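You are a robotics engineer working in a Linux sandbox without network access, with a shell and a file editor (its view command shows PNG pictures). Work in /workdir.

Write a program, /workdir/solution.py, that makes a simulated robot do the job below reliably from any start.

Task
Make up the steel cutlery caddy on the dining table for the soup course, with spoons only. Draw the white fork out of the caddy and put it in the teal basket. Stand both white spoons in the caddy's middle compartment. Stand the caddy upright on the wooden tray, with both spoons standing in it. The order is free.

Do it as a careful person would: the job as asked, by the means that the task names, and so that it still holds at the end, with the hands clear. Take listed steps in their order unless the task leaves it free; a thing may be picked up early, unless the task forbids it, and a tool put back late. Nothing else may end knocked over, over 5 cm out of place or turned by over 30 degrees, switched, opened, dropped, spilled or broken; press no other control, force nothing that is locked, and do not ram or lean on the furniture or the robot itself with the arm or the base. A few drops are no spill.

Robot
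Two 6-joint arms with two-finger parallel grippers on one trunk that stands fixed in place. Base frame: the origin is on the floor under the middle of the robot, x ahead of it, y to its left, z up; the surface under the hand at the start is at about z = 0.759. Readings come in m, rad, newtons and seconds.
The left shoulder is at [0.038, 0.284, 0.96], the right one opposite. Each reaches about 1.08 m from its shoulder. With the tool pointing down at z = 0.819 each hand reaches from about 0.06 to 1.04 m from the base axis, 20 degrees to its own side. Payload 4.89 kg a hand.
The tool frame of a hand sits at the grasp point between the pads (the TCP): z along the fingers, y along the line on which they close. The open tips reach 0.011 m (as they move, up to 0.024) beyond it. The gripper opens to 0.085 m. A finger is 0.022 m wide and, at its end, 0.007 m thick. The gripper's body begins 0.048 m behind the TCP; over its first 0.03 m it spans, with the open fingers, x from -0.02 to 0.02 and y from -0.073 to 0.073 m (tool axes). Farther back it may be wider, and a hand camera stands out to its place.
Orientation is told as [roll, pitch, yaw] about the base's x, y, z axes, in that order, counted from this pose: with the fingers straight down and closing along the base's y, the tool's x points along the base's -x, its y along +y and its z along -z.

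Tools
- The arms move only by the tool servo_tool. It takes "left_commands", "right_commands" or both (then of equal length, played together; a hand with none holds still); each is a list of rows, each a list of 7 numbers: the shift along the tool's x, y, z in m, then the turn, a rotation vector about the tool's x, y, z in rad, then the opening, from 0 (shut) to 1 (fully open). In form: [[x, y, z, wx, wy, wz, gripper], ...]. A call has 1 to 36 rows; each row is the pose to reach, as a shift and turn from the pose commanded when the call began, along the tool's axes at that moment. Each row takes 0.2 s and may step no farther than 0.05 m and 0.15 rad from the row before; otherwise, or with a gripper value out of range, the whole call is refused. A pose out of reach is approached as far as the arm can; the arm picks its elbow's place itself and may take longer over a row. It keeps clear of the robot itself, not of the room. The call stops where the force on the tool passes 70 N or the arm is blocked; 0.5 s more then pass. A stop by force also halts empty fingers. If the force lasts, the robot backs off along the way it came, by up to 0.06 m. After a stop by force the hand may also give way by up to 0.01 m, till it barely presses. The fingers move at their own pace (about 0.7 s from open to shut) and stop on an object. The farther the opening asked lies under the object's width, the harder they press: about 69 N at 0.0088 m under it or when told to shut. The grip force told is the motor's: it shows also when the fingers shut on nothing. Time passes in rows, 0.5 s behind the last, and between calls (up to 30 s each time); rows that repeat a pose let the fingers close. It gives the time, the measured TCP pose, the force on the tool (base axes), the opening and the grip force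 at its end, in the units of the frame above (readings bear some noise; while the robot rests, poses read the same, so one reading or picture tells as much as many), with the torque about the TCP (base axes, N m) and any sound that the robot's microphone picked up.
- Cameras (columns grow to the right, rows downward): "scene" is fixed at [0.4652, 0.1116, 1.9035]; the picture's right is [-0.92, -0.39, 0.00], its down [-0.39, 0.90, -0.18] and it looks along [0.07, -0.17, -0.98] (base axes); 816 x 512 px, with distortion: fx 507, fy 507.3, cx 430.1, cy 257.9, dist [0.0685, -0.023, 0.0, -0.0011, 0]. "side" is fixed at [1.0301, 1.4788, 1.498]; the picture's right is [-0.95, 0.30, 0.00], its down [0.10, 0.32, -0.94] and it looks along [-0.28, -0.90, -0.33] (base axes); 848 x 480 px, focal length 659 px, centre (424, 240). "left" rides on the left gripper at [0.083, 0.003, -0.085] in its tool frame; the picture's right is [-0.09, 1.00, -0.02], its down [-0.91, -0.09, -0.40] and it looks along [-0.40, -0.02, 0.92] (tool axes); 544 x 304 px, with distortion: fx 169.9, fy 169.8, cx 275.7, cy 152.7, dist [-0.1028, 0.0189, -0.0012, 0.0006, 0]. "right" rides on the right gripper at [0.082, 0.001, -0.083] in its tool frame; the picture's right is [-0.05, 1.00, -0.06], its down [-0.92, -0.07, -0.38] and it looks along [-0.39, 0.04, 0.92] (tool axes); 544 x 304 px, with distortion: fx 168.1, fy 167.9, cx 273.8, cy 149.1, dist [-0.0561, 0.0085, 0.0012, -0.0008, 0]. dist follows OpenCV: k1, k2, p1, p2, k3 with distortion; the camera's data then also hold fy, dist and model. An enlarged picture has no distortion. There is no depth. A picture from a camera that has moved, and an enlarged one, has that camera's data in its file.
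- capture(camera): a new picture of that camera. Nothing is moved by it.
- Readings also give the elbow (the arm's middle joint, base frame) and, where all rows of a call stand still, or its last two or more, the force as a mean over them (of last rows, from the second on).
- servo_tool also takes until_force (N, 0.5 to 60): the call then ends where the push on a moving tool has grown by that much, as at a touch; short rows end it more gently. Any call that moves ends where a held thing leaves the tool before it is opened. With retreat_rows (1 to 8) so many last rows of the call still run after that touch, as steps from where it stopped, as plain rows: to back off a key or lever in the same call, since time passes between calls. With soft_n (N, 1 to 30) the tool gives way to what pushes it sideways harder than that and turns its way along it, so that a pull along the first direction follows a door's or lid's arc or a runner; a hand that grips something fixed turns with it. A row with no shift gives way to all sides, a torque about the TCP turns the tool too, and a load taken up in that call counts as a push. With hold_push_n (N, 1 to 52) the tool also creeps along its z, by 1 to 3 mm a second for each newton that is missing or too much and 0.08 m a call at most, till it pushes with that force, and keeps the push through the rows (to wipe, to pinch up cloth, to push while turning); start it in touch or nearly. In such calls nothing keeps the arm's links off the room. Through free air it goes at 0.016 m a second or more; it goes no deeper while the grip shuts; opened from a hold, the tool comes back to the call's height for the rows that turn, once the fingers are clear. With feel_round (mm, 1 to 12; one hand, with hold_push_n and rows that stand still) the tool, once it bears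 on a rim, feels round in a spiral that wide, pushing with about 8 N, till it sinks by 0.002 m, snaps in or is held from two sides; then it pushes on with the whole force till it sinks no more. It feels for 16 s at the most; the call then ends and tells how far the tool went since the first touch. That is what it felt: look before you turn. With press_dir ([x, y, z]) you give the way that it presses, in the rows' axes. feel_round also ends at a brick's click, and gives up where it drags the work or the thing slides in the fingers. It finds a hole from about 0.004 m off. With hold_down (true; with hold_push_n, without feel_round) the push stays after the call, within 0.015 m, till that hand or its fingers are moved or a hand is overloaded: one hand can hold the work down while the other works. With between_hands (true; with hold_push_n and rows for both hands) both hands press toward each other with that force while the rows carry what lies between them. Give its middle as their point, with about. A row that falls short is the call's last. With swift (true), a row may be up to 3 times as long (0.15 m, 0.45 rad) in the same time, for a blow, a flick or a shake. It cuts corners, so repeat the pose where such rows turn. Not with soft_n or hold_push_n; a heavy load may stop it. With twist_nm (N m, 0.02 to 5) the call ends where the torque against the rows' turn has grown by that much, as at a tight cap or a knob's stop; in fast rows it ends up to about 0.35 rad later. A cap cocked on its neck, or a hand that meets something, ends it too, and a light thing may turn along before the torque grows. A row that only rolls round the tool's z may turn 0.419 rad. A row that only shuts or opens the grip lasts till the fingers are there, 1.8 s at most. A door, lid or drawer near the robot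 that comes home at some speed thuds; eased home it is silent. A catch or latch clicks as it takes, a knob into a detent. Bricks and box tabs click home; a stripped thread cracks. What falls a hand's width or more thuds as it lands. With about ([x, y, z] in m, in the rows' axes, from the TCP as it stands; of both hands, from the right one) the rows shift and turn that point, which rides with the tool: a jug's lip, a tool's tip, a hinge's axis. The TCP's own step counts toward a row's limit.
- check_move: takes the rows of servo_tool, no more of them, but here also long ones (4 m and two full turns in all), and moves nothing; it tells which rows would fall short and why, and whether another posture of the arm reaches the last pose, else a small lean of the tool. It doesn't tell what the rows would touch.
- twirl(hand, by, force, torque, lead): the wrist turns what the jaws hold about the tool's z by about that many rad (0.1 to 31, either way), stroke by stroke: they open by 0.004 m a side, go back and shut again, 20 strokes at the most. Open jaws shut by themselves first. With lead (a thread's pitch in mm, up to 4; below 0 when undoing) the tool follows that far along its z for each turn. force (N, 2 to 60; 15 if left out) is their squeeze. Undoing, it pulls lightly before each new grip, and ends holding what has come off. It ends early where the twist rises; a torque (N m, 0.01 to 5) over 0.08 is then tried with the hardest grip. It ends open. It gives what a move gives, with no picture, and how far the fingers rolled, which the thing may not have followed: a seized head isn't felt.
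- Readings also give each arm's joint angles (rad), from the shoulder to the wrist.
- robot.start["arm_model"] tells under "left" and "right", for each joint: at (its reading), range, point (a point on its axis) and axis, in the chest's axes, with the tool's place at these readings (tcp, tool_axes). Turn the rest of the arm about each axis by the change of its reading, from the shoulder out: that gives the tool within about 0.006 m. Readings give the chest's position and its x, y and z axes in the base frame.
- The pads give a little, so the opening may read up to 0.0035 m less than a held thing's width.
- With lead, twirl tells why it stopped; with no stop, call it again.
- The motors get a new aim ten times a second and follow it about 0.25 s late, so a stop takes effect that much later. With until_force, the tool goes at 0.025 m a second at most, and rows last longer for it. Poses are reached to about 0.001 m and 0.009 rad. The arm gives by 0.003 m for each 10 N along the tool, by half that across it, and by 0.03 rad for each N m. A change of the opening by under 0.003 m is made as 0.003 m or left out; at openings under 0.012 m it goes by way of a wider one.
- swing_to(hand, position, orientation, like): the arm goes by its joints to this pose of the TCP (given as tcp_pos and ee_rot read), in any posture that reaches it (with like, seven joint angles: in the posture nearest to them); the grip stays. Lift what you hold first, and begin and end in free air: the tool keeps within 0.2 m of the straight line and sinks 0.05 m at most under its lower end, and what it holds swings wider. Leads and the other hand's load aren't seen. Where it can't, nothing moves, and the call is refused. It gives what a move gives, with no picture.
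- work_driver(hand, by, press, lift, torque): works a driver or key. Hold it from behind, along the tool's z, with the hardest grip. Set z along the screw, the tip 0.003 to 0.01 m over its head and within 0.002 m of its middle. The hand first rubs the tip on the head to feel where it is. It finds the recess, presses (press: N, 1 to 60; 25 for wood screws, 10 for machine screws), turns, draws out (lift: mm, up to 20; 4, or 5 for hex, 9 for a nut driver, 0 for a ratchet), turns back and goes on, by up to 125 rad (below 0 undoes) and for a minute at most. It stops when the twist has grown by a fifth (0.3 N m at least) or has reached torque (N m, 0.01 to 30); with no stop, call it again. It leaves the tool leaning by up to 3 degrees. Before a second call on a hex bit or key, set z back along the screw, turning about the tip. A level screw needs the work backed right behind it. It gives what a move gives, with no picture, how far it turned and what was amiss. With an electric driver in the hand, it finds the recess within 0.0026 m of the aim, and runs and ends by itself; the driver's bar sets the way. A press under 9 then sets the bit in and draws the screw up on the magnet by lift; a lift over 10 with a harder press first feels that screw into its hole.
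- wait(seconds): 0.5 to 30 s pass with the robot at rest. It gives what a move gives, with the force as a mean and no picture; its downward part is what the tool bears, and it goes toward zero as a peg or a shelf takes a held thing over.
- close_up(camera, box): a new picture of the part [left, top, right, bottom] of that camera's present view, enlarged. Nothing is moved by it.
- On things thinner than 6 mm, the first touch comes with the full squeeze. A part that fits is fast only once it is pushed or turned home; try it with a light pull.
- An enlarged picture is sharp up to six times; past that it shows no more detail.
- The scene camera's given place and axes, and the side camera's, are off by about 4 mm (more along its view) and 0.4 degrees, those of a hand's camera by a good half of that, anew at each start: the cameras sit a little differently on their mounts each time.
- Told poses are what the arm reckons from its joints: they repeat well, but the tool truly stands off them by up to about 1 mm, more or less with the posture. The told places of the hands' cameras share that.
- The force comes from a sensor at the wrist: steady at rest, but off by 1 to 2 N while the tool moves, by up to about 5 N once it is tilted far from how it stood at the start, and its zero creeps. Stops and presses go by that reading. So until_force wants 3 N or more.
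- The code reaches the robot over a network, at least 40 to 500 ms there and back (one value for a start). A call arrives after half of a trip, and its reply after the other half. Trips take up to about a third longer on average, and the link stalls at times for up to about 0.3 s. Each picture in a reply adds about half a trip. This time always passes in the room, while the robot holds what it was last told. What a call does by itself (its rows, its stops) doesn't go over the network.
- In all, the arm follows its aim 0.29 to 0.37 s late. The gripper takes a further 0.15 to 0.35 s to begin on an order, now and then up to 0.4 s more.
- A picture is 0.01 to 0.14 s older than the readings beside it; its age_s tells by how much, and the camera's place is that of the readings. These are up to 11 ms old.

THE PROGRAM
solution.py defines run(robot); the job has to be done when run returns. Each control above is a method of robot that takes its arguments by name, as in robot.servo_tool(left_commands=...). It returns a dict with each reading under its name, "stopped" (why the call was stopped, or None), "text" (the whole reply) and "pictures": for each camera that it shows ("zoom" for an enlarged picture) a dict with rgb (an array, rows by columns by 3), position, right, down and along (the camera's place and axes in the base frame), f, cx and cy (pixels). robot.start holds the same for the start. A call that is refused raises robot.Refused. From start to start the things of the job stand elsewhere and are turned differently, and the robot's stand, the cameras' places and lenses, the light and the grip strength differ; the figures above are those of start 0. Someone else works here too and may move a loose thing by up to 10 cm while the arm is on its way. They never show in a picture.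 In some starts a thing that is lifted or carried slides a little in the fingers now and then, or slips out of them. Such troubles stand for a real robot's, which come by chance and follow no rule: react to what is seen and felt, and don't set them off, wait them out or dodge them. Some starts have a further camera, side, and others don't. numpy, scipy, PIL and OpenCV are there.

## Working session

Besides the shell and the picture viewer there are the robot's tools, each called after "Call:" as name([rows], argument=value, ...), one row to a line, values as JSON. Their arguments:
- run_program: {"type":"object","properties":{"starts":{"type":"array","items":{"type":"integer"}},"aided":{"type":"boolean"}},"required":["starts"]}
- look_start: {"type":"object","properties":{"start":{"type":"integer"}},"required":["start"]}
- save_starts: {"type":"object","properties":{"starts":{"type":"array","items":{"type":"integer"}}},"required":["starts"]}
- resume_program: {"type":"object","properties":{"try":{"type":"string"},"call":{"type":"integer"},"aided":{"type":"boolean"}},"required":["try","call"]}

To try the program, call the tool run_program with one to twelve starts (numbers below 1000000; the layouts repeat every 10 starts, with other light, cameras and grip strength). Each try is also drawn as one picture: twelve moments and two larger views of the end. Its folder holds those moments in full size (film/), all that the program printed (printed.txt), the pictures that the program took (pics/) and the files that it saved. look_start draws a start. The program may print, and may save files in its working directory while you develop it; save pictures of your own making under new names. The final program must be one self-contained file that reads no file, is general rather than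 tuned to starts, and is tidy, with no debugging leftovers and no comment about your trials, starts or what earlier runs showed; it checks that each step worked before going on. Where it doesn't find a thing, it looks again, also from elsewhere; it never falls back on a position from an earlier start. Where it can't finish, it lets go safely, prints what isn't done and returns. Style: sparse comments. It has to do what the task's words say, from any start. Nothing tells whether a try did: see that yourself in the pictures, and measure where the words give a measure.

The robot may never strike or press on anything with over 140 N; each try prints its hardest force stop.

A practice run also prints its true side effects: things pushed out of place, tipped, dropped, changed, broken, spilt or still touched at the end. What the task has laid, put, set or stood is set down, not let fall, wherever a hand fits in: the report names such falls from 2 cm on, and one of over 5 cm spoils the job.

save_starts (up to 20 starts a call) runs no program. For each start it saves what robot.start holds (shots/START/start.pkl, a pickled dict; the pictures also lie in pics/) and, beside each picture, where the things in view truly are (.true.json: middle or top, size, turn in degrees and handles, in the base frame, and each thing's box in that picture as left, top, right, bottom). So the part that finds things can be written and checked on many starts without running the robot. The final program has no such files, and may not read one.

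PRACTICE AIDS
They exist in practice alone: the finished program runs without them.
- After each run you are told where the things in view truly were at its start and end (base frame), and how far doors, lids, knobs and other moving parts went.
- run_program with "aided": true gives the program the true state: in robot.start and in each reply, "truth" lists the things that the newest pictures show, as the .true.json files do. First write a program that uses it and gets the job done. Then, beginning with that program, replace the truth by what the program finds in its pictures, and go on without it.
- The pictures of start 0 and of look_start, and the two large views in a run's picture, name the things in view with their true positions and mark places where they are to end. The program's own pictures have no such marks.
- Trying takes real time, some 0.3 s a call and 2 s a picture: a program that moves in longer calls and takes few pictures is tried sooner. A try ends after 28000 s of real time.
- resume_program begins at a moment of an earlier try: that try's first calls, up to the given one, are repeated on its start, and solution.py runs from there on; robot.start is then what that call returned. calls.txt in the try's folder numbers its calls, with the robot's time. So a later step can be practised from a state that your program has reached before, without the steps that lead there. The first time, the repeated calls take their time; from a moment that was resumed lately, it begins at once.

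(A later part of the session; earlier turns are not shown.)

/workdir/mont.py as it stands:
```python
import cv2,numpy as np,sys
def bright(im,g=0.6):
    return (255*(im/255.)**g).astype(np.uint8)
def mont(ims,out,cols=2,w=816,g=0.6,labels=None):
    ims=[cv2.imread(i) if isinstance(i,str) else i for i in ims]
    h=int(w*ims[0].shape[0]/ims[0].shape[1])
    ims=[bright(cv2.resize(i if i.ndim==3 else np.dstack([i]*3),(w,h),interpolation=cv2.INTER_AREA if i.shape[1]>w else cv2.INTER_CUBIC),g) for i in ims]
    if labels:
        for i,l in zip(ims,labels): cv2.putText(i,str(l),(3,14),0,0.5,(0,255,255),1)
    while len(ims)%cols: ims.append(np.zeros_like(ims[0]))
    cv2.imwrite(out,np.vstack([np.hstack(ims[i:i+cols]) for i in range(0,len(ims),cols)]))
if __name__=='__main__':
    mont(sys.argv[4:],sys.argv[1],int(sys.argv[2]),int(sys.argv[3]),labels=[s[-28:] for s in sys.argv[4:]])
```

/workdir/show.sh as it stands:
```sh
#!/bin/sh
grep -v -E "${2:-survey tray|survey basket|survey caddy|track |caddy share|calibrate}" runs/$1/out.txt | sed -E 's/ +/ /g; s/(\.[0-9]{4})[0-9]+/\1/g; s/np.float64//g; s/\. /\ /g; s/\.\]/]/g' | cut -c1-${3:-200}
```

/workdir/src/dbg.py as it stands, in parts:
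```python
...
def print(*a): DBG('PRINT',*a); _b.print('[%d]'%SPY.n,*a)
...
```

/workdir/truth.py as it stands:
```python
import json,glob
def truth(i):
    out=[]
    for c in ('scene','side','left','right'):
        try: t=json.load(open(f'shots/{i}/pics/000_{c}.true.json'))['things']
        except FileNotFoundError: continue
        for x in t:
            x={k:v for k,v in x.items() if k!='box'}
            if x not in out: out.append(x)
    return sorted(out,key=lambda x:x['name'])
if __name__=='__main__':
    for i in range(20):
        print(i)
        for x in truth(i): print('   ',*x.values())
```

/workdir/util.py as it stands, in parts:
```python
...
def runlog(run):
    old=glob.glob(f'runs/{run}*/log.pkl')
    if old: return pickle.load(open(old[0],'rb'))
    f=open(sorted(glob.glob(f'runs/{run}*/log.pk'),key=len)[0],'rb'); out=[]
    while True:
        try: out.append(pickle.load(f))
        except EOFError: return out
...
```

Call:
run_program(starts=[30,31,32,33,34,35,36,37,38,39], aided=true)

```text
start 30: the program ran to its end; ended at 432 s after 180 calls; force stops 0; side effects: none; picture: runs/010_start30/film.png
truly, at the start (base frame, m): plastic fork middle [0.586, -0.031, 0.847], turned -11.0 degrees; slotted basket middle [0.442, -0.295, 0.817], turned 130.0 degrees; plastic spoon middle [0.293, -0.051, 0.765], turned -99.0 degrees; plastic spoon middle [0.419, 0.171, 0.765], turned -139.0 degrees; cutlery caddy middle [0.596, 0.03, 0.822], turned -116.0 degrees; tray top [0.861, 0.034, 0.768], turned 89.0 degrees
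truly, at the end (base frame, m): plastic fork middle [0.439, -0.29, 0.769], turned -51.0 degrees; slotted basket middle [0.443, -0.294, 0.817], turned 130.0 degrees; plastic spoon middle [0.864, 0.057, 0.855], turned 89.0 degrees; middle caddy compartment top [0.863, 0.034, 0.777], turned -91.0 degrees; plastic spoon middle [0.863, 0.011, 0.855], turned -91.0 degrees; cutlery caddy middle [0.863, 0.034, 0.83], turned -91.0 degrees; tray top [0.861, 0.034, 0.768], turned 89.0 degrees
[180] Done.

start 31: the program ran to its end; ended at 476 s after 240 calls; force stops 0; side effects: none; picture: runs/010_start31/film.png
truly, at the start (base frame, m): plastic fork middle [0.849, -0.08, 0.848], turned -43.0 degrees; slotted basket middle [0.925, -0.307, 0.817], turned -144.0 degrees; plastic spoon middle [0.522, -0.045, 0.765], turned 142.0 degrees; middle caddy compartment top [0.874, -0.023, 0.769], turned -134.0 degrees; plastic spoon middle [0.701, 0.097, 0.765], turned 136.0 degrees; cutlery caddy middle [0.874, -0.023, 0.822], turned -134.0 degrees; tray top [1.022, 0.229, 0.769], turned -51.0 degrees
truly, at the end (base frame, m): plastic fork middle [0.93, -0.304, 0.77], turned -145.0 degrees; slotted basket middle [0.925, -0.307, 0.817], turned -144.0 degrees; plastic spoon middle [1.034, 0.242, 0.857], turned 42.0 degrees; middle caddy compartment top [1.019, 0.229, 0.779], turned -140.0 degrees; plastic spoon middle [1.021, 0.239, 0.85], turned 53.0 degrees; cutlery caddy middle [1.019, 0.229, 0.832], turned -140.0 degrees; tray top [1.022, 0.229, 0.769], turned -51.0 degrees
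[38] Looking again: the fork has slipped out of the fingers.
[72] Looking again: the spoon has slipped out of the fingers.
[142] Looking again: the spoon has slipped out of the fingers.
[188] Looking again: the spoon has slipped out of the fingers.
[240] Done.

start 32: the program ran to its end; ended at 424 s after 200 calls; force stops 0; side effects: none; picture: runs/010_start32/film.png
truly, at the start (base frame, m): plastic fork middle [0.81, -0.191, 0.851], turned 70.0 degrees; slotted basket middle [0.331, -0.214, 0.82], turned 85.0 degrees; plastic spoon middle [0.551, -0.154, 0.768], turned 89.0 degrees; middle caddy compartment top [0.748, -0.19, 0.772], turned -21.0 degrees; plastic spoon middle [0.495, 0.061, 0.768], turned -133.0 degrees; cutlery caddy middle [0.748, -0.19, 0.825], turned -21.0 degrees; tray top [1.022, -0.074, 0.771], turned -90.0 degrees
truly, at the end (base frame, m): plastic fork middle [0.329, -0.221, 0.772], turned 85.0 degrees; slotted basket middle [0.331, -0.215, 0.82], turned 85.0 degrees; plastic spoon middle [0.728, -0.182, 0.849], turned 161.0 degrees; middle caddy compartment top [0.748, -0.19, 0.772], turned -21.0 degrees; plastic spoon middle [0.77, -0.197, 0.849], turned -23.0 degrees; cutlery caddy middle [0.748, -0.19, 0.825], turned -21.0 degrees; tray top [1.022, -0.074, 0.771], turned -90.0 degrees
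[133] Looking again: no caddy was found that a hand can take.
[146] Looking again: no caddy was found that a hand can take.
[159] Looking again: no caddy was found that a hand can take.
[172] Looking again: no caddy was found that a hand can take.
[185] Looking again: no caddy was found that a hand can take.
[200] Not done: the caddy does not stand on the tray.

start 33: the program ran to its end; ended at 510 s after 230 calls; force stops 0; side effects: none; picture: runs/010_start33/film.png
truly, at the start (base frame, m): plastic fork middle [0.675, 0.169, 0.843], turned -98.0 degrees; slotted basket middle [0.488, -0.309, 0.813], turned 148.0 degrees; plastic spoon middle [0.564, -0.16, 0.761], turned 169.0 degrees; plastic spoon middle [0.423, 0.044, 0.761], turned -115.0 degrees; cutlery caddy middle [0.736, 0.177, 0.818], turned 170.0 degrees; tray top [0.971, -0.19, 0.764], turned 171.0 degrees
truly, at the end (base frame, m): plastic fork middle [0.492, -0.312, 0.766], turned 148.0 degrees; slotted basket middle [0.488, -0.309, 0.813], turned 148.0 degrees; plastic spoon middle [0.975, -0.187, 0.84], turned 107.0 degrees; middle caddy compartment top [0.973, -0.188, 0.774], turned 172.0 degrees; plastic spoon middle [0.979, -0.182, 0.843], turned 28.0 degrees; cutlery caddy middle [0.973, -0.188, 0.827], turned 172.0 degrees; tray top [0.971, -0.19, 0.764], turned 171.0 degrees
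[107] Looking again: the spoon has been moved.
[177] Looking again: the caddy has slipped out of the fingers.
[230] Done.

start 34: the program ran to its end; ended at 391 s after 178 calls; force stops 0; side effects: plastic fork was let fall 2 cm into its place; picture: runs/010_start34/film.png
truly, at the start (base frame, m): plastic fork middle [0.709, -0.155, 0.851], turned 18.0 degrees; slotted basket middle [0.528, -0.293, 0.82], turned 104.0 degrees; plastic spoon middle [0.473, 0.044, 0.769], turned -81.0 degrees; middle caddy compartment top [0.671, -0.106, 0.772], turned -72.0 degrees; plastic spoon middle [0.333, 0.13, 0.769], turned 60.0 degrees; cutlery caddy middle [0.671, -0.106, 0.825], turned -72.0 degrees; tray top [0.939, -0.056, 0.772], turned -73.0 degrees
truly, at the end (base frame, m): plastic fork middle [0.528, -0.298, 0.773], turned 104.0 degrees; slotted basket middle [0.525, -0.292, 0.82], turned 105.0 degrees; plastic spoon middle [0.895, -0.098, 0.858], turned -74.0 degrees; middle caddy compartment top [0.888, -0.076, 0.781], turned -73.0 degrees; plastic spoon middle [0.882, -0.054, 0.858], turned 110.0 degrees; cutlery caddy middle [0.888, -0.076, 0.834], turned -73.0 degrees; tray top [0.939, -0.056, 0.772], turned -73.0 degrees
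[178] Done.

start 35: the program ran to its end; ended at 1001 s after 644 calls; force stops 0; side effects: none; picture: runs/010_start35/film.png
truly, at the start (base frame, m): plastic fork middle [0.635, -0.277, 0.844], turned -53.0 degrees; slotted basket middle [0.559, -0.426, 0.813], turned 15.0 degrees; plastic spoon middle [0.658, 0.089, 0.761], turned -48.0 degrees; middle caddy compartment top [0.669, -0.225, 0.765], turned -143.0 degrees; plastic spoon middle [0.382, 0.142, 0.761], turned 69.0 degrees; cutlery caddy middle [0.669, -0.225, 0.818], turned -143.0 degrees; tray top [1.02, -0.283, 0.764], turned 84.0 degrees
truly, at the end (base frame, m): plastic fork middle [0.552, -0.428, 0.765], turned 15.0 degrees; slotted basket middle [0.559, -0.426, 0.813], turned 15.0 degrees; plastic spoon middle [1.023, -0.276, 0.846], turned 55.0 degrees; middle caddy compartment top [1.017, -0.283, 0.773], turned -126.0 degrees; plastic spoon middle [1.02, -0.279, 0.846], turned 53.0 degrees; cutlery caddy middle [1.017, -0.283, 0.826], turned -126.0 degrees; tray top [1.02, -0.283, 0.764], turned 84.0 degrees
[210] Looking again: no spoon was found that a hand can take.
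[304] Looking again: no spoon was found that a hand can take.
[353] Looking again: no spoon was found that a hand can take.
[443] Looking again: no spoon was found that a hand can take.
[515] Looking again: no spoon was found that a hand can take.
[596] Looking again: no spoon was found that a hand can take.
[644] Done.

start 36: the program ran to its end; ended at 413 s after 199 calls; force stops 0; side effects: none; picture: runs/010_start36/film.png
truly, at the start (base frame, m): plastic fork middle [0.733, -0.066, 0.855], turned 118.0 degrees; slotted basket middle [0.427, -0.164, 0.825], turned 80.0 degrees; plastic spoon middle [0.756, 0.093, 0.773], turned -149.0 degrees; middle caddy compartment top [0.692, -0.103, 0.777], turned 22.0 degrees; plastic spoon middle [0.495, 0.227, 0.773], turned 65.0 degrees; cutlery caddy middle [0.692, -0.103, 0.83], turned 22.0 degrees; tray top [1.029, 0.056, 0.777], turned -87.0 degrees
truly, at the end (base frame, m): plastic fork middle [0.427, -0.169, 0.778], turned 81.0 degrees; slotted basket middle [0.427, -0.164, 0.825], turned 80.0 degrees; plastic spoon middle [0.969, 0.095, 0.859], turned 92.0 degrees; middle caddy compartment top [0.97, 0.089, 0.787], turned 92.0 degrees; plastic spoon middle [0.969, 0.108, 0.865], turned 92.0 degrees; cutlery caddy middle [0.97, 0.089, 0.84], turned 92.0 degrees; tray top [1.029, 0.056, 0.777], turned -87.0 degrees
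[69] Looking again: the fingers did not close on the spoon as they should.
[199] Done.

start 37: the program ran to its end; ended at 591 s after 300 calls; force stops 0; side effects: none; picture: runs/010_start37/film.png
truly, at the start (base frame, m): plastic fork middle [0.676, 0.077, 0.853], turned 85.0 degrees; slotted basket middle [0.468, -0.148, 0.822], turned 40.0 degrees; plastic spoon middle [0.567, 0.251, 0.77], turned -92.0 degrees; middle caddy compartment top [0.616, 0.062, 0.774], turned -5.0 degrees; plastic spoon middle [0.332, 0.205, 0.77], turned -86.0 degrees; cutlery caddy middle [0.616, 0.062, 0.827], turned -5.0 degrees; tray top [0.898, 0.152, 0.774], turned 100.0 degrees
truly, at the end (base frame, m): plastic fork middle [0.463, -0.151, 0.775], turned 40.0 degrees; slotted basket middle [0.466, -0.15, 0.822], turned 40.0 degrees; plastic spoon middle [0.689, 0.223, 0.769], turned 89.0 degrees; middle caddy compartment top [0.9, 0.154, 0.783], turned -80.0 degrees; plastic spoon middle [0.907, 0.132, 0.861], turned -82.0 degrees; cutlery caddy middle [0.9, 0.154, 0.836], turned -80.0 degrees; tray top [0.898, 0.152, 0.774], turned 100.0 degrees
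[31] Looking again: the fork has slipped out of the fingers.
[172] Looking again: the spoon has slipped out of the fingers.
[188] Looking again: no spoon was found that a hand can take.
[204] Looking again: no spoon was found that a hand can take.
[220] Looking again: no spoon was found that a hand can take.
[236] Looking again: no spoon was found that a hand can take.
[252] Looking again: no spoon was found that a hand can take.
[300] Not done: the two spoons do not stand in the middle compartment.

start 38: the program ran to its end; ended at 643 s after 340 calls; force stops 0; side effects: none; picture: runs/010_start38/film.png
truly, at the start (base frame, m): plastic fork middle [0.559, -0.409, 0.855], turned -81.0 degrees; slotted basket middle [0.346, -0.232, 0.824], turned -132.0 degrees; plastic spoon middle [0.542, 0.011, 0.772], turned 14.0 degrees; middle caddy compartment top [0.613, -0.38, 0.776], turned -172.0 degrees; plastic spoon middle [0.339, -0.021, 0.772], turned -112.0 degrees; cutlery caddy middle [0.613, -0.38, 0.829], turned -172.0 degrees; tray top [0.907, -0.264, 0.775], turned 87.0 degrees
truly, at the end (base frame, m): plastic fork middle [0.333, -0.218, 0.776], turned 69.0 degrees; slotted basket middle [0.346, -0.232, 0.824], turned -132.0 degrees; plastic spoon middle [0.911, -0.237, 0.862], turned 88.0 degrees; middle caddy compartment top [0.91, -0.26, 0.785], turned -92.0 degrees; plastic spoon middle [0.522, -0.211, 0.771], turned -72.0 degrees; cutlery caddy middle [0.91, -0.26, 0.838], turned -92.0 degrees; tray top [0.907, -0.264, 0.775], turned 87.0 degrees
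[38] Looking again: the fork has slipped out of the fingers.
[117] Looking again: the spoon has slipped out of the fingers.
[154] Looking again: the spoon has slipped out of the fingers.
[180] Looking again: the fingers did not close on the spoon as they should.
[208] Looking again: the fingers did not close on the spoon as they should.
[233] Looking again: the spoon has been moved.
[261] Looking again: the fingers did not close on the spoon as they should.
[289] Looking again: the fingers did not close on the spoon as they should.
[340] Not done: the two spoons do not stand in the middle compartment.

start 39: the program ran to its end; ended at 1123 s after 611 calls; force stops 0; side effects: spoon on the floor; fork caddy was dropped, not set down; plastic fork was let fall 19 cm into its place; picture: runs/010_start39/film.png
truly, at the start (base frame, m): plastic fork middle [0.823, -0.188, 0.839], turned -47.0 degrees; slotted basket middle [0.637, -0.21, 0.808], turned -51.0 degrees; plastic spoon middle [0.407, 0.061, 0.756], turned -125.0 degrees; middle caddy compartment top [0.852, -0.133, 0.76], turned -138.0 degrees; plastic spoon middle [0.488, -0.047, 0.756], turned -34.0 degrees; cutlery caddy middle [0.852, -0.133, 0.813], turned -138.0 degrees; tray top [0.81, 0.302, 0.76], turned 8.0 degrees
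truly, at the end (base frame, m): plastic fork middle [0.628, -0.216, 0.761], turned 113.0 degrees; slotted basket middle [0.637, -0.21, 0.808], turned -51.0 degrees; plastic spoon middle [0.821, 0.313, 0.846], turned 39.0 degrees; middle caddy compartment top [0.803, 0.299, 0.769], turned -141.0 degrees; plastic spoon middle [0.239, -0.193, -0.005], turned -103.0 degrees; cutlery caddy middle [0.803, 0.299, 0.822], turned -141.0 degrees; tray top [0.81, 0.302, 0.76], turned 8.0 degrees
[36] Looking again: the fork has slipped out of the fingers.
[115] Looking again: the spoon has slipped out of the fingers.
[178] Looking again: no spoon was found that a hand can take.
[255] Looking again: no spoon was found that a hand can take.
[337] Looking again: no spoon was found that a hand can take.
[401] Looking again: no spoon was found that a hand can take.
[487] Looking again: no spoon was found that a hand can take.
[560] Looking again: no spoon was found that a hand can take.
[611] Not done: the two spoons do not stand in the middle compartment.
```

```bash
cd /workdir && ./show.sh 010_start31 | head -120
```

```text
[19 27s] contents [457, 218, 376] ['0.16', '0.00', '0.00', '0.27', '0.00', '0.00'] 0.7342
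[19 27s] standing head[-58 -41 131] foot[-60 6 10] fork m0.73 [ 0.863 -0.093 0.89 ] tilt 68 up 0.37 err head[-2 -0 -1] foot[-2 -1 1] true tilt 69
[20 27s] plan 2.61 right pad [153 0 10] open 0.038 lean 47 -> 6 slack 0.53 0.59 spot [86 -0 3] yaw 180 elev 15
[23 42s] recheck fork m0.76 [ 0.863 -0.094 0.891] tilt 68 up 0.37 err head[-1 -0 -1] foot[-1 -1 1] true tilt 69
[26 45s] recheck fork m0.76 [ 0.862 -0.093 0.891] tilt 68 up 0.38 err head[-1 -1 0] foot[-1 -1 3] true tilt 69
[28 52s] gripped 0.0224 20.3 0.0222
[31 57s] in hand fork m0.74 [ 0.863 -0.092 1.062] tilt 68 up 0.37 err head[ 1 -1 1] foot[ 1 -1 4] true tilt 69
[33 63s] plan 2.13 right pad [152 0 9] open 0.022 lean 6 -> 5 slack 0.55 0.58 spot [86 -0 3] yaw 180 elev 16
[35 63s] in hand fork m0.85 [ 0.896 -0.327 0.978] tilt 16 up 0.96 err head[ 1 -0 1] foot[1 0 3] true tilt 17
[36 68s] servo_tool stopped in row 20 (right hand): the held thing left the tool; the commanded pose is now the measured one
[38 72s] PRINT Looking again: the fork has slipped out of the fingers.
[56 99s] in basket [(0.89)]
[56 99s] guesses [([0.52, -0.05], (0.85)), ([0.7, 0.1], (0.81))]
[59 105s] examined spoon m0.80 [ 0.482 -0.014 0.77 ] tilt 0 up 1.00 err head[-1 -0 0] foot[-1 1 0] true tilt 0
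[60 105s] plan 0.64 right pad [126 0 10] open 0.050 lean 35 -> 38 slack 0.69 0.82 spot [ 4 0 10] yaw 0 elev 73
[63 119s] recheck spoon m0.87 [ 0.482 -0.013 0.77 ] tilt -0 up 1.00 err head[-0 -0 0] foot[-0 1 1] true tilt 0
[65 126s] recheck spoon m0.82 [ 0.482 -0.013 0.77 ] tilt -0 up 1.00 err head[-0 -0 1] foot[-0 1 2] true tilt 0
[67 132s] gripped 0.0344 20.2 0.0342
[70 137s] in hand spoon m0.87 [ 0.481 -0.014 0.949] tilt -0 up 1.00 err head[ 0 -0 2] foot[0 0 2] true tilt 0
[72 140s] servo_tool stopped in row 8 (right hand): the held thing left the tool; the commanded pose is now the measured one
[72 140s] PRINT Looking again: the spoon has slipped out of the fingers.
[88 166s] guesses [([0.51, 0.08], (0.88)), ([0.7, 0.1], (0.8))]
[91 172s] examined spoon m0.88 [0.538 0.037 0.769] tilt 0 up 1.00 err head[-2 -0 -0] foot[-2 -0 -0] true tilt 0
[92 172s] plan 0.66 right pad [126 0 10] open 0.050 lean 35 -> 38 slack 0.89 0.82 spot [ 4 0 10] yaw 0 elev 73
[94 179s] recheck spoon m0.83 [0.538 0.037 0.769] tilt -0 up 1.00 err head[-1 -1 -0] foot[-1 -1 0] true tilt 0
[96 186s] recheck spoon m0.82 [0.538 0.037 0.769] tilt -0 up 1.00 err head[-1 -1 0] foot[-1 -1 1] true tilt 0
[98 192s] gripped 0.0344 20.1 0.0342
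[101 197s] in hand spoon m0.85 [0.537 0.035 0.949] tilt 0 up 1.00 err head[ 1 -0 0] foot[ 1 -0 4] true tilt 2
[103 204s] plan 0.57 right pad [125 1 11] open 0.034 lean 38 -> 37 slack 0.62 0.82 spot [ 4 0 10] yaw 0 elev 73
[105 204s] in hand spoon m0.78 [0.896 0.001 1.067] tilt 73 up 0.29 err head[ 1 -0 2] foot[ 1 -1 3] true tilt 74
[108 216s] lowered False 0.0012 [-0.8 1.8 4.6]
[109 218s] released 0.038 0.0379
[126 245s] contents [527, 1275, 526] ['0.00', '0.33', '0.13'] 0.8304
[126 245s] standing head[ 32 -0 136] foot[ 1 -1 9] spoon m0.83 [ 0.897 -0 0.894] tilt 72 up 0.30 err head[-2 -0 -0] foot[-3 -1 3] true tilt 74
[126 245s] guesses [([0.7, 0.1], (0.8)), ([0.25, 0.33], (0.62))]
[129 254s] examined spoon m0.80 [0.664 0.133 0.769] tilt 0 up 1.00 err head[ 0 -0 0] foot[ 1 1 -1] true tilt 0
[130 254s] plan 2.10 right pad [126 0 10] open 0.050 lean 35 -> 38 slack 0.69 0.89 spot [-11 0 10] yaw 0 elev 73
[133 267s] recheck spoon m0.83 [0.664 0.132 0.769] tilt 0 up 1.00 err head[-0 0 0] foot[-0 1 -0] true tilt 0
[135 274s] recheck spoon m0.78 [0.664 0.133 0.77 ] tilt 0 up 1.00 err head[-0 0 0] foot[-0 1 0] true tilt 0
[137 280s] gripped 0.0344 21.2 0.0342
[140 285s] in hand spoon m0.87 [0.664 0.132 0.952] tilt -0 up 1.00 err head[-1 0 1] foot[-1 1 2] true tilt 0
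[142 288s] servo_tool heard: thud | stopped in row 8 (right hand): the held thing left the tool; the commanded pose is now the measured one
[142 288s] PRINT Looking again: the spoon has slipped out of the fingers.
[158 314s] contents [519, 1270, 526] ['0.00', '0.33', '0.12'] 0.8315
[158 314s] standing head[ 32 -1 136] foot[ 1 -0 9] spoon m0.83 [ 0.897 -0 0.894] tilt 72 up 0.30 err head[-2 -0 -0] foot[-3 -0 3] true tilt 74
[158 314s] guesses [([0.76, 0.18], (0.86))]
[161 323s] examined spoon m0.84 [0.799 0.221 0.768] tilt -1 up 1.00 err head[-102 -0 -9] foot[158 1 9] true tilt 1
[164 330s] check_move left hand would fall short: row 14 (row 14: the arm would meet the robot's body; short by 0.13 m and 0.0 rad; no clear posture reaches the last pose from here; it does with the t
[166 330s] check_move left hand would fall short: row 14 (row 14: the arm would meet the robot's body; short by 0.127 m and 0.0 rad; no clear posture reaches the last pose from here; it does with the 
[168 330s] check_move left hand would fall short: row 14 (row 14: the arm would meet the robot's body; short by 0.13 m and 0.0 rad; no clear posture reaches the last pose from here; it does with the t
[170 330s] check_move left hand would fall short: row 14 (row 14: the arm would meet the robot's body; short by 0.159 m and 0.0 rad; no clear posture reaches the last pose from here; it does with the 
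[172 330s] plan 3.45 left pad [127 0 9] open 0.050 lean 22 -> 52 slack 0.75 0.30 spot [-11 8 10] yaw 0 elev 73
[174 336s] recheck spoon m0.82 [0.8 0.221 0.768] tilt -1 up 1.00 err head[-102 -1 -9] foot[158 1 9] true tilt 1
[176 343s] recheck spoon m0.79 [0.799 0.219 0.768] tilt -1 up 1.00 err head[-100 -1 -9] foot[160 2 8] true tilt 1
[178 349s] gripped 0.0336 20.3 0.0342
[181 354s] in hand spoon m0.79 [0.8 0.22 0.946] tilt -5 up 1.00 err head[-102 0 -6] foot[159 -1 2] true tilt 1
[183 358s] plan 2.21 left pad [125 -0 14] open 0.034 lean 56 -> 56 slack 0.08 0.27 spot [-11 0 10] yaw 0 elev 73
[185 358s] in hand spoon m0.77 [ 0.885 -0.012 1.031] tilt 72 up 0.30 err head[ -4 -0 -22] foot[ 7 1 40] true tilt 80
[186 365s] servo_tool stopped in row 25 (left hand): the held thing left the tool; the commanded pose is now the measured one
[188 369s] PRINT Looking again: the spoon has slipped out of the fingers.
[203 393s] contents [1122, 2200, 1192] ['0.00', '0.35', '0.14'] 0.7495
[203 393s] contents [266, 722, 296] ['0.00', '0.12', '0.08'] 0.6977
[203 393s] standing head[ 30 9 128] foot[-23 -3 10] spoon m0.75 [0.888 0.005 0.887] tilt 62 up 0.47 err head[-11 10 2] foot[-11 1 9] true tilt 65
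[203 393s] standing head[ 38 5 126] foot[-17 -6 9] spoon m0.70 [0.897 0.008 0.885] tilt 68 up -0.37 err head[-9 4 -6] foot[-9 -2 3] true tilt 65
[206 407s] plan 2.82 left pad [-28 -8 97] open 0.018 lean 30 -> 30 slack 0.77 0.39 spot [0 0 9] yaw -90 elev 0
[212 422s] gripped 0.0028 17.1 0.003
[215 426s] in hand 0.85 strayed 0.0036 tilt 0.4 caddy [ 0.875 -0.026 0.829] 46 err [ 0.6 -3.4 -0.7] 0.4deg
[217 431s] plan 0.51 left pad [-29 -9 98] open 0.003 lean 30 -> 30 slack 0.30 0.39 spot [0 0 9] yaw -90 elev 0
[219 431s] in hand 0.79 strayed 0.0141 tilt 2.0 caddy [1.026 0.227 0.821] 38 err [ 3.6 -3.2 -0.7] -0.6deg
[222 438s] servo_tool stopped in row 16 (left hand): the force on the tool changed by as much as was asked; the commanded pose now lies on the row's line, as far along as the tool got
[222 438s] lowered True 0.0019 [ 0.1 -0.2 0.6]
[223 440s] released 0.014 0.014
[238 461s] contents [1182, 2170, 1929] ['0.00', '0.37', '0.15'] 0.6884
[238 461s] contents [327, 716, 550] ['0.00', '0.15', '0.10'] 0.6612
[238 461s] standing head[ 30 11 129] foot[-20 -1 10] spoon m0.69 [1.035 0.256 0.897] tilt 63 up 0.44 err head[-11 10 3] foot[-11 0 8] true tilt 65
[238 461s] standing head[ 41 -1 132] foot[ 0 13 9] spoon m0.66 [1.05 0.254 0.9 ] tilt 75 up -0.26 err head[-4 -2 -4] foot[ -2 14 -12] true tilt 65
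[240 475s] END [('plastic fork', 0), ('plastic spoon', 65), ('plastic spoon', 112)] cpu 66
[240 475s] PRINT Done.
```

```bash
cd /workdir && cat sp.py util.py; for s in 31 33 37 38 39; do echo == $s; grep -n -i -E "slip|left the|leaves|thud|gripped|sound" runs/010_start$s/out.txt | cut -c1-260; done
```

```text
from util import *
import sys
for run in sys.argv[1:]:
    last=None; print(run)
    for n,k,a,r in runlog(run):
        if k!='servo_tool' or 'truth' not in r: continue
        c=[t for t in r['truth'] if t['name']=='cutlery caddy']
        if not c: continue
        s=[t['tilt'] for t in r['truth'] if t['name']=='plastic spoon' and np.linalg.norm(np.array(t['centre'])-c[0]['centre'])<0.05]
        key=(tuple(s),c[0]['tilt'],r['left_grasp_force']>5,r['right_grasp_force']>5)
        if key!=last and s: print(' ',n,r['clock'],s,'caddy',c[0]['centre'],c[0]['tilt'],c[0]['foot_top_z'],'w',r['left_width'],r['right_width'])
        last=key
import json,pickle,cv2,numpy as np,glob,os
from mont import *
from truth import truth
exec(open('src/head.py').read())
np.set_printoptions(precision=4,suppress=True,linewidth=170)
def loadpic(path):
    p=json.load(open(path[:-4]+'.json'))
    p={k:(np.array(v) if isinstance(v,list) else v) for k,v in p.items()}
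    p['rgb']=cv2.imread(path)[:,:,::-1].copy(); return p
def runpic(run,n): return loadpic(glob.glob(f'runs/{run}*/pics/{n:03d}_*.png')[0])
def runlog(run):
    old=glob.glob(f'runs/{run}*/log.pkl')
    if old: return pickle.load(open(old[0],'rb'))
    f=open(sorted(glob.glob(f'runs/{run}*/log.pk'),key=len)[0],'rb'); out=[]
    while True:
        try: out.append(pickle.load(f))
        except EOFError: return out
def toolat(log,n,h):
    r=[l[3] for l in log if l[0]<=n and h+'_tcp_pos' in l[3]][-1]
    return pose(r[h+'_tcp_pos'],Rotation.from_euler('xyz',r[h+'_ee_rot']).as_matrix()@FINGERS_DOWN)
def proj(p,P):
    d=np.asarray(P)-p['position']; z=d@p['along']
    return np.stack([p['cx']+p['f']*(d@p['right'])/z,p['cy']+p['f']*(d@p['down'])/z],-1)
def rect(p,o,a,b,ra,rb,res,grid=0.01):
    A,B=np.meshgrid(np.arange(*ra,res),np.arange(*rb,res))
    uv=proj(p,o+A[...,None]*a+B[...,None]*b).astype(np.float32)
    im=bright(cv2.remap(p['rgb'][:,:,::-1],uv[...,0],uv[...,1],cv2.INTER_LINEAR),0.5)
    if grid:
        for i in range(int(np.ceil(ra[0]/grid)),int(ra[1]/grid)+1):
            for j in range(int(np.ceil(rb[0]/grid)),int(rb[1]/grid)+1):
                cv2.circle(im,(int(round((i*grid-ra[0])/res)),int(round((j*grid-rb[0])/res))),2 if i==0 and j==0 else 1,(0,0,255) if i%5==0 or j%5==0 else (0,255,255),-1)
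    return im
def picfiles(run):
    fs=[f for f in sorted(glob.glob(f'runs/{run}*/pics/*.png')) if not os.path.basename(f).startswith('000')]
    ns=[l[0] for l in runlog(run) if l[1] in('close_up','capture')]
    return dict(zip(ns,fs[len(fs)-len(ns):]))
def runpic(run,n): return loadpic(picfiles(run)[n])
def tpose(t): return pose(t.get('centre',t.get('top')),turn(UP*rad(t['yaw']))@turn([0,-rad(t.get('tilt',0)),0]))
def inhand(run):
    log=runlog(run)
    for n,k,a,r in log:
        if 'left_tcp_pos' not in r: continue
        for h in ('left','right'):
            if r[h+'_grasp_force']<3: continue
            T=toolat(log,n,h)
            ts=[t for t in r['truth'] if 'centre' in t and 'basket' not in t['name'] and (('cutlery' in t['name'])==(r[h+'_grasp_force']>42))]
            t=min(ts,key=lambda t:np.linalg.norm(t['centre']-T[:3,3]))
            if np.linalg.norm(t['centre']-T[:3,3])>0.12: continue
            X=inverse(T)@tpose(t)
            print(n,r['clock'],h,t['name'],(X[:3,3]*1000).round(0),'pitch %.0f yaw %.0f'%(np.degrees(np.arctan2(-X[0,0],-X[2,0])),np.degrees(np.arcsin(X[1,0]))),r[h+'_width'],r[h+'_grasp_force'])
def tagged(run):
    f=picfiles(run); out={}
    for l in open(glob.glob(f'runs/{run}*/out.txt')[0]):
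        if l.startswith('pic '):
            _,n,t=l.split()[:3]; out.setdefault(t,[]).append((int(n),f[int(n)]))
    return out
def runs(p): return sorted(os.path.basename(d) for d in glob.glob(f'runs/{p}*'))
DBG=print
for _m in ('things','view','find'): exec(open(f'src/{_m}.py').read())
def V(f): return View.of(loadpic(f))
def draw(view,things,crop=None):
    im=bright(view.rgb[:,:,::-1].clip(0,255)).copy()
    for t in things:
        P=apply(t.frame,t.outline(view.eye)[0] if isinstance(t,Vessel) else t.outline()[0])
        for p in view.project(P): cv2.circle(im,(int(p[0]*16),int(p[1]*16)),14,(0,0,255),-1,cv2.LINE_AA,4)
    return im
def true_things(tr):
    out={'spoon':[]}; zt=None
    for t in tr:
        F=tpose(t); n=t['name']
        if n=='cutlery caddy': F[2,3]=(t['foot_top_z'][0]+t['centre'][2]-0.0625)/2; out['caddy']=Caddy(F)
        if n=='slotted basket': F[2,3]=(t['foot_top_z'][0]+t['centre'][2]-0.0575)/2; out['basket']=Basket(F)
        if n=='tray': F[2,3]-=0.009; out['tray']=Tray(F,(t['size'][0]+0.032,t['size'][1]+0.032,0.042))
        if n=='plastic spoon': out['spoon'].append(Spoon(F@pose((-0.0785,0,-0.0056))))
        if n=='plastic fork': out['fork']=Fork(F@pose((-0.082,0,-0.0058)))
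    return out
def verr(a,b):
    if a is None: return 'NONE'
    return '%s %.1fdeg sz%s'%(((a.frame[:3,3]-b.frame[:3,3])*1000).round(1),np.degrees(wrap(2*(yaw_of(a.frame)-yaw_of(b.frame)))/2),((a.size-b.size)[:2]*1000).round(1))
def perr(a,b):
    R=b.frame[:3,:3]
    return '%s m%.2f head%s foot%s'%(a.NAME,a.match,((a.point(0.13)-b.point(0.13))@R*1000).round(0),((a.point(0.)-b.point(0.))@R*1000).round(0))
class FakeCam(Cameras):
    def __init__(s,run,files,name='scene'): s.data={name:loadpic(glob.glob(f'runs/{run}*/pics/000_{name}.png')[0])}; s.files=list(files)
    def part(s,*a): return V(s.files.pop(0))
== 31
14:[28 52s] gripped 0.0224 20.3 0.0222
19:[36 68s]     servo_tool stopped in row 20 (right hand): the held thing left the tool; the commanded pose is now the measured one
20:[38 72s] PRINT Looking again: the fork has slipped out of the fingers.
31:[67 132s] gripped 0.0344 20.2 0.0342
33:[72 140s]     servo_tool stopped in row 8 (right hand): the held thing left the tool; the commanded pose is now the measured one
34:[72 140s] PRINT Looking again: the spoon has slipped out of the fingers.
44:[98 192s] gripped 0.0344 20.1 0.0342
63:[137 280s] gripped 0.0344 21.2 0.0342
65:[142 288s]     servo_tool heard: thud | stopped in row 8 (right hand): the held thing left the tool; the commanded pose is now the measured one
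66:[142 288s] PRINT Looking again: the spoon has slipped out of the fingers.
82:[178 349s] gripped 0.0336 20.3 0.0342
87:[186 365s]     servo_tool stopped in row 25 (left hand): the held thing left the tool; the commanded pose is now the measured one
88:[188 369s] PRINT Looking again: the spoon has slipped out of the fingers.
100:[212 422s] gripped 0.0028 17.1 0.003
== 33
14:[27 53s] gripped 0.0224 50.2 0.0222
32:[72 156s] gripped 0.034 50.1 0.0342
63:[138 306s] gripped 0.0344 57.9 0.034
83:[175 389s] gripped 0.0041 82.0 0.004
84:[177 393s]     servo_tool stopped in row 1 (right hand): the held thing left the tool; the commanded pose is now the measured one
85:[177 393s] PRINT Looking again: the caddy has slipped out of the fingers.
97:[201 448s] gripped 0.0041 82.2 0.004
== 37
14:[29 61s] gripped 0.0228 30.3 0.0222
15:[30 63s]     servo_tool stopped in row 7 (right hand): the held thing left the tool; the commanded pose is now the measured one
16:[31 66s] PRINT Looking again: the fork has slipped out of the fingers.
28:[57 124s] gripped 0.0223 23.3 0.0222
46:[96 205s] gripped 0.0343 22.7 0.0342
66:[132 283s] gripped 0.0341 23.8 0.0342
84:[167 360s] gripped 0.0343 23.4 0.0342
86:[172 370s]     servo_tool heard: thud | stopped in row 15 (left hand): the held thing left the tool; the commanded pose is now the measured one
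87:[172 370s] PRINT Looking again: the spoon has slipped out of the fingers.
142:[272 536s] gripped 0.0041 35.8 0.004
== 38
16:[33 52s] gripped 0.0224 17.9 0.0222
18:[38 60s]     servo_tool stopped in row 15 (left hand): the held thing left the tool; the commanded pose is now the measured one
19:[38 60s] PRINT Looking again: the fork has slipped out of the fingers.
30:[65 107s] gripped 0.0346 22.1 0.0342
54:[111 191s] gripped 0.0346 22.1 0.0342
56:[117 203s]     servo_tool stopped in row 9 (left hand): the held thing left the tool; the commanded pose is now the measured one
57:[117 203s] PRINT Looking again: the spoon has slipped out of the fingers.
69:[147 260s] gripped 0.0346 22.3 0.0342
71:[154 278s]     servo_tool heard: thud, thud | stopped in row 11 (right hand): the held thing left the tool; the commanded pose is now the measured one
72:[154 278s] PRINT Looking again: the spoon has slipped out of the fingers.
84:[179 327s]     servo_tool stopped in row 4 (left hand): the held thing left the tool; the commanded pose is now the measured one
85:[179 327s] gripped 0.0237 4.1 0.0342
98:[207 383s]     servo_tool stopped in row 4 (left hand): the held thing left the tool; the commanded pose is now the measured one
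99:[207 383s] gripped 0.0227 5.0 0.0342
124:[260 491s] gripped 0.0262 8.5 0.0342
137:[288 549s] gripped 0.0269 9.0 0.0342
148:[311 590s] gripped 0.0038 20.1 0.004
== 39
14:[26 53s] gripped 0.0233 70.1 0.0222
19:[34 65s]     servo_tool heard: thud | stopped in row 8 (right hand): the held thing left the tool; the commanded pose is now the measured one
20:[36 69s] PRINT Looking again: the fork has slipped out of the fingers.
31:[62 116s] gripped 0.0343 54.0 0.0342
56:[105 206s] gripped 0.0341 53.7 0.0342
60:[113 224s]     servo_tool stopped in row 13 (right hand): the held thing left the tool; the commanded pose is now the measured one
61:[114 226s]     servo_tool heard: thud
62:[115 228s] PRINT Looking again: the spoon has slipped out of the fingers.
192:[583 1069s] gripped 0.0029 86.7 0.003
```

```bash
cd /workdir && ./show.sh 010_start39 | head -60; cat > w.py <<'E'
from util import *
import sys
run=sys.argv[1]; a,b=int(sys.argv[2]),int(sys.argv[3])
for n,k,arg,r in runlog(run):
    if a<=n<=b and 'left_width' in r:
        print(n,k,arg if k!='close_up' else arg['camera'],r['clock'],'L',r['left_width'],r['left_grasp_force'],'R',r['right_width'],r['right_grasp_force'],r['left_tcp_pos'],r['right_tcp_pos'],[(t['name'][-5:],t['centre'],t['yaw'],t.get('tilt')) for t in r.get('truth',[]) if 'plastic' in t['name'] and (len(sys.argv)<5 or sys.argv[4] in t['name'])] if k!='close_up' else '')
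E
python3 w.py 010_start39 24 37 fork; python3 w.py 010_start31 28 38 fork;  python3 w.py 010_start31 66 73 spoon
```

```text
[17 21s] contents [371, 279, 384] ['0.17', '0.00', '0.00', '0.24', '0.00', '0.00'] 0.6981
[17 21s] standing head[-59 -40 131] foot[-60 6 10] fork m0.70 [ 0.834 -0.202 0.881] tilt 69 up 0.36 err head[-2 -2 1] foot[-2 -2 1] true tilt 69
[18 21s] plan 2.49 right pad [153 0 10] open 0.038 lean 48 -> 6 slack 0.53 0.93 spot [86 -0 3] yaw 180 elev 15
[21 42s] recheck fork m0.72 [ 0.836 -0.204 0.881] tilt 68 up 0.37 err head[-2 -1 -2] foot[-2 -1 -0] true tilt 69
[24 45s] recheck fork m0.72 [ 0.837 -0.204 0.88 ] tilt 68 up 0.37 err head[-2 -1 -2] foot[-2 -1 -1] true tilt 69
[26 53s] gripped 0.0233 70.1 0.0222
[29 58s] in hand fork m0.71 [ 0.838 -0.203 1.055] tilt 68 up 0.37 err head[-0 0 -2] foot[-0 0 3] true tilt 70
[31 62s] plan 1.93 right pad [152 0 9] open 0.023 lean 6 -> 6 slack 1.13 0.93 spot [86 -0 3] yaw 180 elev 15
[33 62s] in hand fork m0.77 [ 0.662 -0.241 0.967] tilt 15 up 0.96 err head[-1 -1 -1] foot[-1 -0 2] true tilt 17
[34 65s] servo_tool heard: thud | stopped in row 8 (right hand): the held thing left the tool; the commanded pose is now the measured one
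[36 69s] PRINT Looking again: the fork has slipped out of the fingers.
[52 89s] in basket [(0.87), (0.52)]
[52 89s] guesses [([0.41, 0.05], (0.94)), ([0.49, -0.05], (0.86)), ([0.3, 0.41], (0.73)), ([1.19, -0.69], (0.63)), ([0.66, -0.41], (0.63)), ([0.29, 0.13], (0.61))]
[55 96s] examined spoon m0.88 [0.376 0.019 0.76 ] tilt 0 up 1.00 err head[ 1 -1 -0] foot[ 1 -1 -0] true tilt 0
[56 96s] plan 0.94 right pad [126 0 10] open 0.050 lean 35 -> 38 slack 0.17 1.06 spot [ 4 0 10] yaw 0 elev 73
[58 103s] recheck spoon m0.87 [0.376 0.019 0.76 ] tilt -0 up 1.00 err head[ 1 -1 0] foot[ 1 -1 1] true tilt 0
[60 110s] recheck spoon m0.87 [0.376 0.019 0.761] tilt -0 up 1.00 err head[ 1 -1 1] foot[ 1 -1 2] true tilt 0
[62 116s] gripped 0.0343 54.0 0.0342
[65 122s] in hand spoon m0.75 [0.376 0.02 0.94 ] tilt -0 up 1.00 err head[ 1 -1 1] foot[ 1 -1 1] true tilt 0
[68 130s] plan 0.61 right pad [126 -0 11] open 0.034 lean 38 -> 38 slack 0.92 1.06 spot [ 4 0 10] yaw 0 elev 73
[71 130s] in hand spoon m0.80 [ 0.874 -0.112 1.06 ] tilt 71 up 0.31 err head[ 0 -1 0] foot[0 1 5] true tilt 73
[72 130s] in hand spoon m0.81 [ 0.873 -0.112 1.06 ] tilt 72 up 0.29 err head[-0 -2 1] foot[-0 2 4] true tilt 73
[74 135s] plan 0.38 right pad [125 -1 9] open 0.034 lean 38 -> 38 slack 0.93 1.06 spot [ 4 0 10] yaw 0 elev 73
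[76 135s] in hand spoon m0.81 [ 0.876 -0.111 1.058] tilt 72 up 0.30 err head[0 1 2] foot[0 1 3] true tilt 73
[79 148s] servo_tool stopped in row 15 (right hand): the force on the tool changed by as much as was asked; the commanded pose now lies on the row's line, as far along as the tool got
[79 148s] lowered True 0.0027 [-0.8 -0.5 0.5]
[80 150s] released 0.0377 0.0376
[95 172s] contents [628, 1297, 287] ['0.00', '0.26', '0.12'] 0.7398
[95 172s] contents [117, 63, 111] ['0.00', '0.00', '0.00'] None
[95 172s] standing head[ 32 0 136] foot[ 4 -5 9] spoon m0.74 [ 0.875 -0.111 0.886] tilt 74 up 0.28 err head[-2 1 1] foot[-2 -4 1] true tilt 74
[95 172s] guesses [([0.49, -0.05], (0.86)), ([0.3, 0.41], (0.75)), ([1.19, -0.69], (0.63)), ([0.42, 0.51], (0.63)), ([0.66, -0.41], (0.62)), ([0.48, 0.01], (0.62))]
[98 184s] examined spoon m0.87 [ 0.529 -0.075 0.76 ] tilt 0 up 1.00 err head[-2 -1 -0] foot[-2 -1 -0] true tilt 0
[99 184s] plan 0.96 right pad [131 0 7] open 0.050 lean 7 -> 7 slack 0.66 0.66 spot [ 522 -119 750] yaw 116 elev 0
[101 192s] recheck spoon m0.90 [ 0.529 -0.076 0.76 ] tilt 0 up 1.00 err head[-1 -1 0] foot[-1 -1 -0] true tilt 0
[103 200s] recheck spoon m0.89 [ 0.529 -0.075 0.761] tilt -0 up 1.00 err head[-2 -0 0] foot[-2 -0 0] true tilt 0
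[105 206s] gripped 0.0341 53.7 0.0342
[108 212s] in hand spoon m0.83 [ 0.528 -0.075 0.94 ] tilt 3 up 1.00 err head[-3 0 0] foot[-2 -1 -7] true tilt 0
[111 220s] plan 0.83 right pad [132 1 7] open 0.034 lean 4 -> 4 slack 0.83 0.67 spot [ 522 -119 750] yaw 116 elev 0
[112 220s] in hand spoon m0.81 [ 0.464 -0.001 0.939] tilt 1 up 1.00 err head[-1 -0 -6] foot[-1 2 -1] true tilt 3
[113 224s] servo_tool stopped in row 13 (right hand): the held thing left the tool; the commanded pose is now the measured one
[114 226s] servo_tool heard: thud
[115 228s] PRINT Looking again: the spoon has slipped out of the fingers.
[130 250s] contents [627, 1296, 287] ['0.00', '0.27', '0.12'] 0.7237
[130 250s] standing head[ 33 -0 136] foot[ 1 -2 9] spoon m0.72 [ 0.876 -0.111 0.885] tilt 72 up 0.31 err head[-2 -0 -1] foot[-2 -1 4] true tilt 74
[130 250s] guesses [([0.3, 0.42], (0.75)), ([0.5, -0.22], (0.62)), ([1.19, -0.69], (0.61))]
[135 264s] examined spoon m0.29 [0.281 0.362 0.76 ] tilt 0 up 1.00 err head[-154 753 73] foot[ 3 749 -45] true tilt 74
[140 272s] examined spoon m0.28 [ 0.506 -0.184 0.753] tilt 6 up -0.99 err head[-218 199 271] foot[-99 71 303] true tilt 74
[144 281s] examined spoon m0.31 [ 1.223 -0.648 0.759] tilt -0 up 1.00 err head[-154 -629 73] foot[ -68 -629 204] true tilt 74
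[152 291s] guesses [([0.63, 0.19], (0.62)), ([1.13, -0.35], (0.61))]
[155 298s] examined spoon m0.35 [0.606 0.241 0.769] tilt 0 up 1.00 err head[-103 442 -74] foot[ -3 339 9] true tilt 74
[160 309s] examined spoon m0.03 [ 1.162 -0.391 0.76 ] tilt 0 up 1.00 err head[-118 -399 -53] foot[ 0 -270 -35] true tilt 74
[168 320s] guesses [([0.88, -0.19], (0.85)), ([1.07, 0.26], (0.65)), ([0.94, 0.5], (0.65)), ([0.91, -0.16], (0.62))]
[173 334s] examined spoon m0.51 [ 0.833 -0.2 0.76 ] tilt 0 up 1.00 err head[-148 -35 53] foot[ 9 -40 -65] true tilt 74
[178 345s] examined spoon m0.62 [1.035 0.316 0.76 ] tilt 0 up 1.00 err head[ -11 204 -427] foot[ 91 95 -353] true tilt 74
[178 345s] PRINT Looking again: no spoon was found that a hand can take.
[191 364s] contents [640, 1295, 287] ['0.00', '0.27', '0.13'] 0.7265
[191 364s] standing head[ 33 -0 136] foot[ 1 -2 9] spoon m0.73 [ 0.876 -0.111 0.885] tilt 72 up 0.31 err head[-2 0 -1] foot[-3 -2 4] true tilt 74
[191 364s] guesses [([0.3, 0.41], (0.74)), ([1.19, -0.69], (0.64)), ([0.42, 0.51], (0.63)), ([0.5, -0.22], (0.61))]
[196 379s] examined spoon m0.30 [0.285 0.364 0.759] tilt -0 up 1.00 err head[-153 751 69] foot[ 4 747 -50] true tilt 74
[201 389s] examined spoon m0.33 [ 1.227 -0.641 0.76 ] tilt -0 up 1.00 err head[-152 -627 65] foot[ -66 -631 197] true tilt 74
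25 servo_tool {'until_force': 4.0} 50.5 L 0.0852 0.0 R 0.0384 0.0 [0.3599, 0.6196, 1.1598] [0.8316, -0.1957, 0.9162] [(' fork', [0.823, -0.188, 0.839], -47.0, 69)]
26 servo_tool {} 52.8 L 0.0852 0.1 R 0.0233 70.1 [0.3598, 0.6197, 1.1598] [0.8314, -0.1956, 0.9163] [(' fork', [0.823, -0.189, 0.839], -46.0, 70)]
27 servo_tool {} 55.1 L 0.0852 0.1 R 0.0233 69.8 [0.3599, 0.6196, 1.1598] [0.8317, -0.1953, 0.9558] [(' fork', [0.823, -0.189, 0.879], -46.0, 70)]
28 servo_tool {} 57.8 L 0.0852 0.1 R 0.0233 70.3 [0.3599, 0.6196, 1.1598] [0.8325, -0.1957, 1.0882] [(' fork', [0.824, -0.189, 1.011], -46.0, 70)]
31 servo_tool {} 61.8 L 0.0852 0.2 R 0.0228 66.9 [0.36, 0.6196, 1.1598] [0.6767, -0.2565, 0.9937] [(' fork', [0.63, -0.207, 0.956], -46.0, 17)]
34 servo_tool {'until_force': 4.0} 65.1 L 0.0852 0.0 R 0.0139 0.4 [0.3598, 0.6196, 1.1599] [0.673, -0.2574, 0.9751] [(' fork', [0.628, -0.216, 0.761], 113.0, 0)]
35 servo_tool {} 67.0 L 0.0852 0.1 R 0.0139 0.0 [0.3598, 0.6196, 1.1598] [0.6731, -0.2572, 0.9923] [(' fork', [0.628, -0.216, 0.761], 113.0, 0)]
36 servo_tool {} 68.6 L 0.0852 0.0 R 0.0139 0.3 [0.3598, 0.6197, 1.1598] [0.6723, -0.2577, 0.9923] [(' fork', [0.628, -0.216, 0.761], 113.0, 0)]
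28 servo_tool {} 52.2 L 0.0852 0.1 R 0.0224 20.3 [0.36, 0.6201, 1.1614] [0.8566, -0.0861, 0.9267] [(' fork', [0.849, -0.08, 0.848], -43.0, 69)]
29 servo_tool {} 54.4 L 0.0852 0.0 R 0.022 19.8 [0.36, 0.6201, 1.1614] [0.8564, -0.0861, 0.9663] [(' fork', [0.849, -0.08, 0.888], -43.0, 69)]
30 servo_tool {} 57.0 L 0.0852 0.0 R 0.022 19.9 [0.36, 0.6201, 1.1614] [0.857, -0.0854, 1.0962] [(' fork', [0.85, -0.079, 1.017], -43.0, 69)]
33 servo_tool {} 63.2 L 0.0852 0.0 R 0.022 20.3 [0.3601, 0.62, 1.1614] [0.8791, -0.3404, 1.0054] [(' fork', [0.934, -0.3, 0.965], -144.0, 17)]
36 servo_tool {'until_force': 4.0} 68.4 L 0.0852 0.1 R 0.0148 0.1 [0.36, 0.6201, 1.1614] [0.8762, -0.3425, 0.9155] [(' fork', [0.93, -0.304, 0.77], -145.0, 0)]
37 servo_tool {} 70.6 L 0.0852 0.1 R 0.0148 0.1 [0.36, 0.6201, 1.1614] [0.8764, -0.3432, 0.9559] [(' fork', [0.93, -0.304, 0.77], -145.0, 0)]
38 servo_tool {} 72.4 L 0.0852 0.1 R 0.0148 0.1 [0.3601, 0.6201, 1.1614] [0.8762, -0.3421, 1.0048] [(' fork', [0.93, -0.304, 0.77], -145.0, 0)]
66 servo_tool {'until_force': 4.0} 129.6 L 0.0852 0.0 R 0.05 0.1 [0.3597, 0.6205, 1.1586] [0.4773, -0.0098, 0.7847] [('spoon', [0.522, -0.045, 0.765], 142.0, 0), ('spoon', [0.701, 0.097, 0.765], 136.0, 0)]
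67 servo_tool {} 132.2 L 0.0852 0.0 R 0.0344 20.2 [0.3597, 0.6205, 1.1586] [0.4766, -0.0095, 0.7854] [('spoon', [0.522, -0.045, 0.765], 142.0, 0), ('spoon', [0.701, 0.097, 0.765], 136.0, 0)]
68 servo_tool {} 134.4 L 0.0852 0.1 R 0.0344 20.4 [0.3597, 0.6205, 1.1585] [0.4768, -0.01, 0.8244] [('spoon', [0.522, -0.045, 0.804], 142.0, 0), ('spoon', [0.701, 0.097, 0.765], 136.0, 0)]
69 servo_tool {} 136.9 L 0.0852 0.0 R 0.0344 19.8 [0.3597, 0.6205, 1.1586] [0.4762, -0.0102, 0.9635] [('spoon', [0.522, -0.046, 0.943], 142.0, 0), ('spoon', [0.701, 0.097, 0.765], 136.0, 0)]
72 servo_tool {} 139.8 L 0.0852 0.1 R 0.0272 0.1 [0.3595, 0.6205, 1.1586] [0.6043, -0.0097, 1.0005] [('spoon', [0.511, 0.08, 0.766], -59.0, 3), ('spoon', [0.701, 0.097, 0.765], 136.0, 0)]
```

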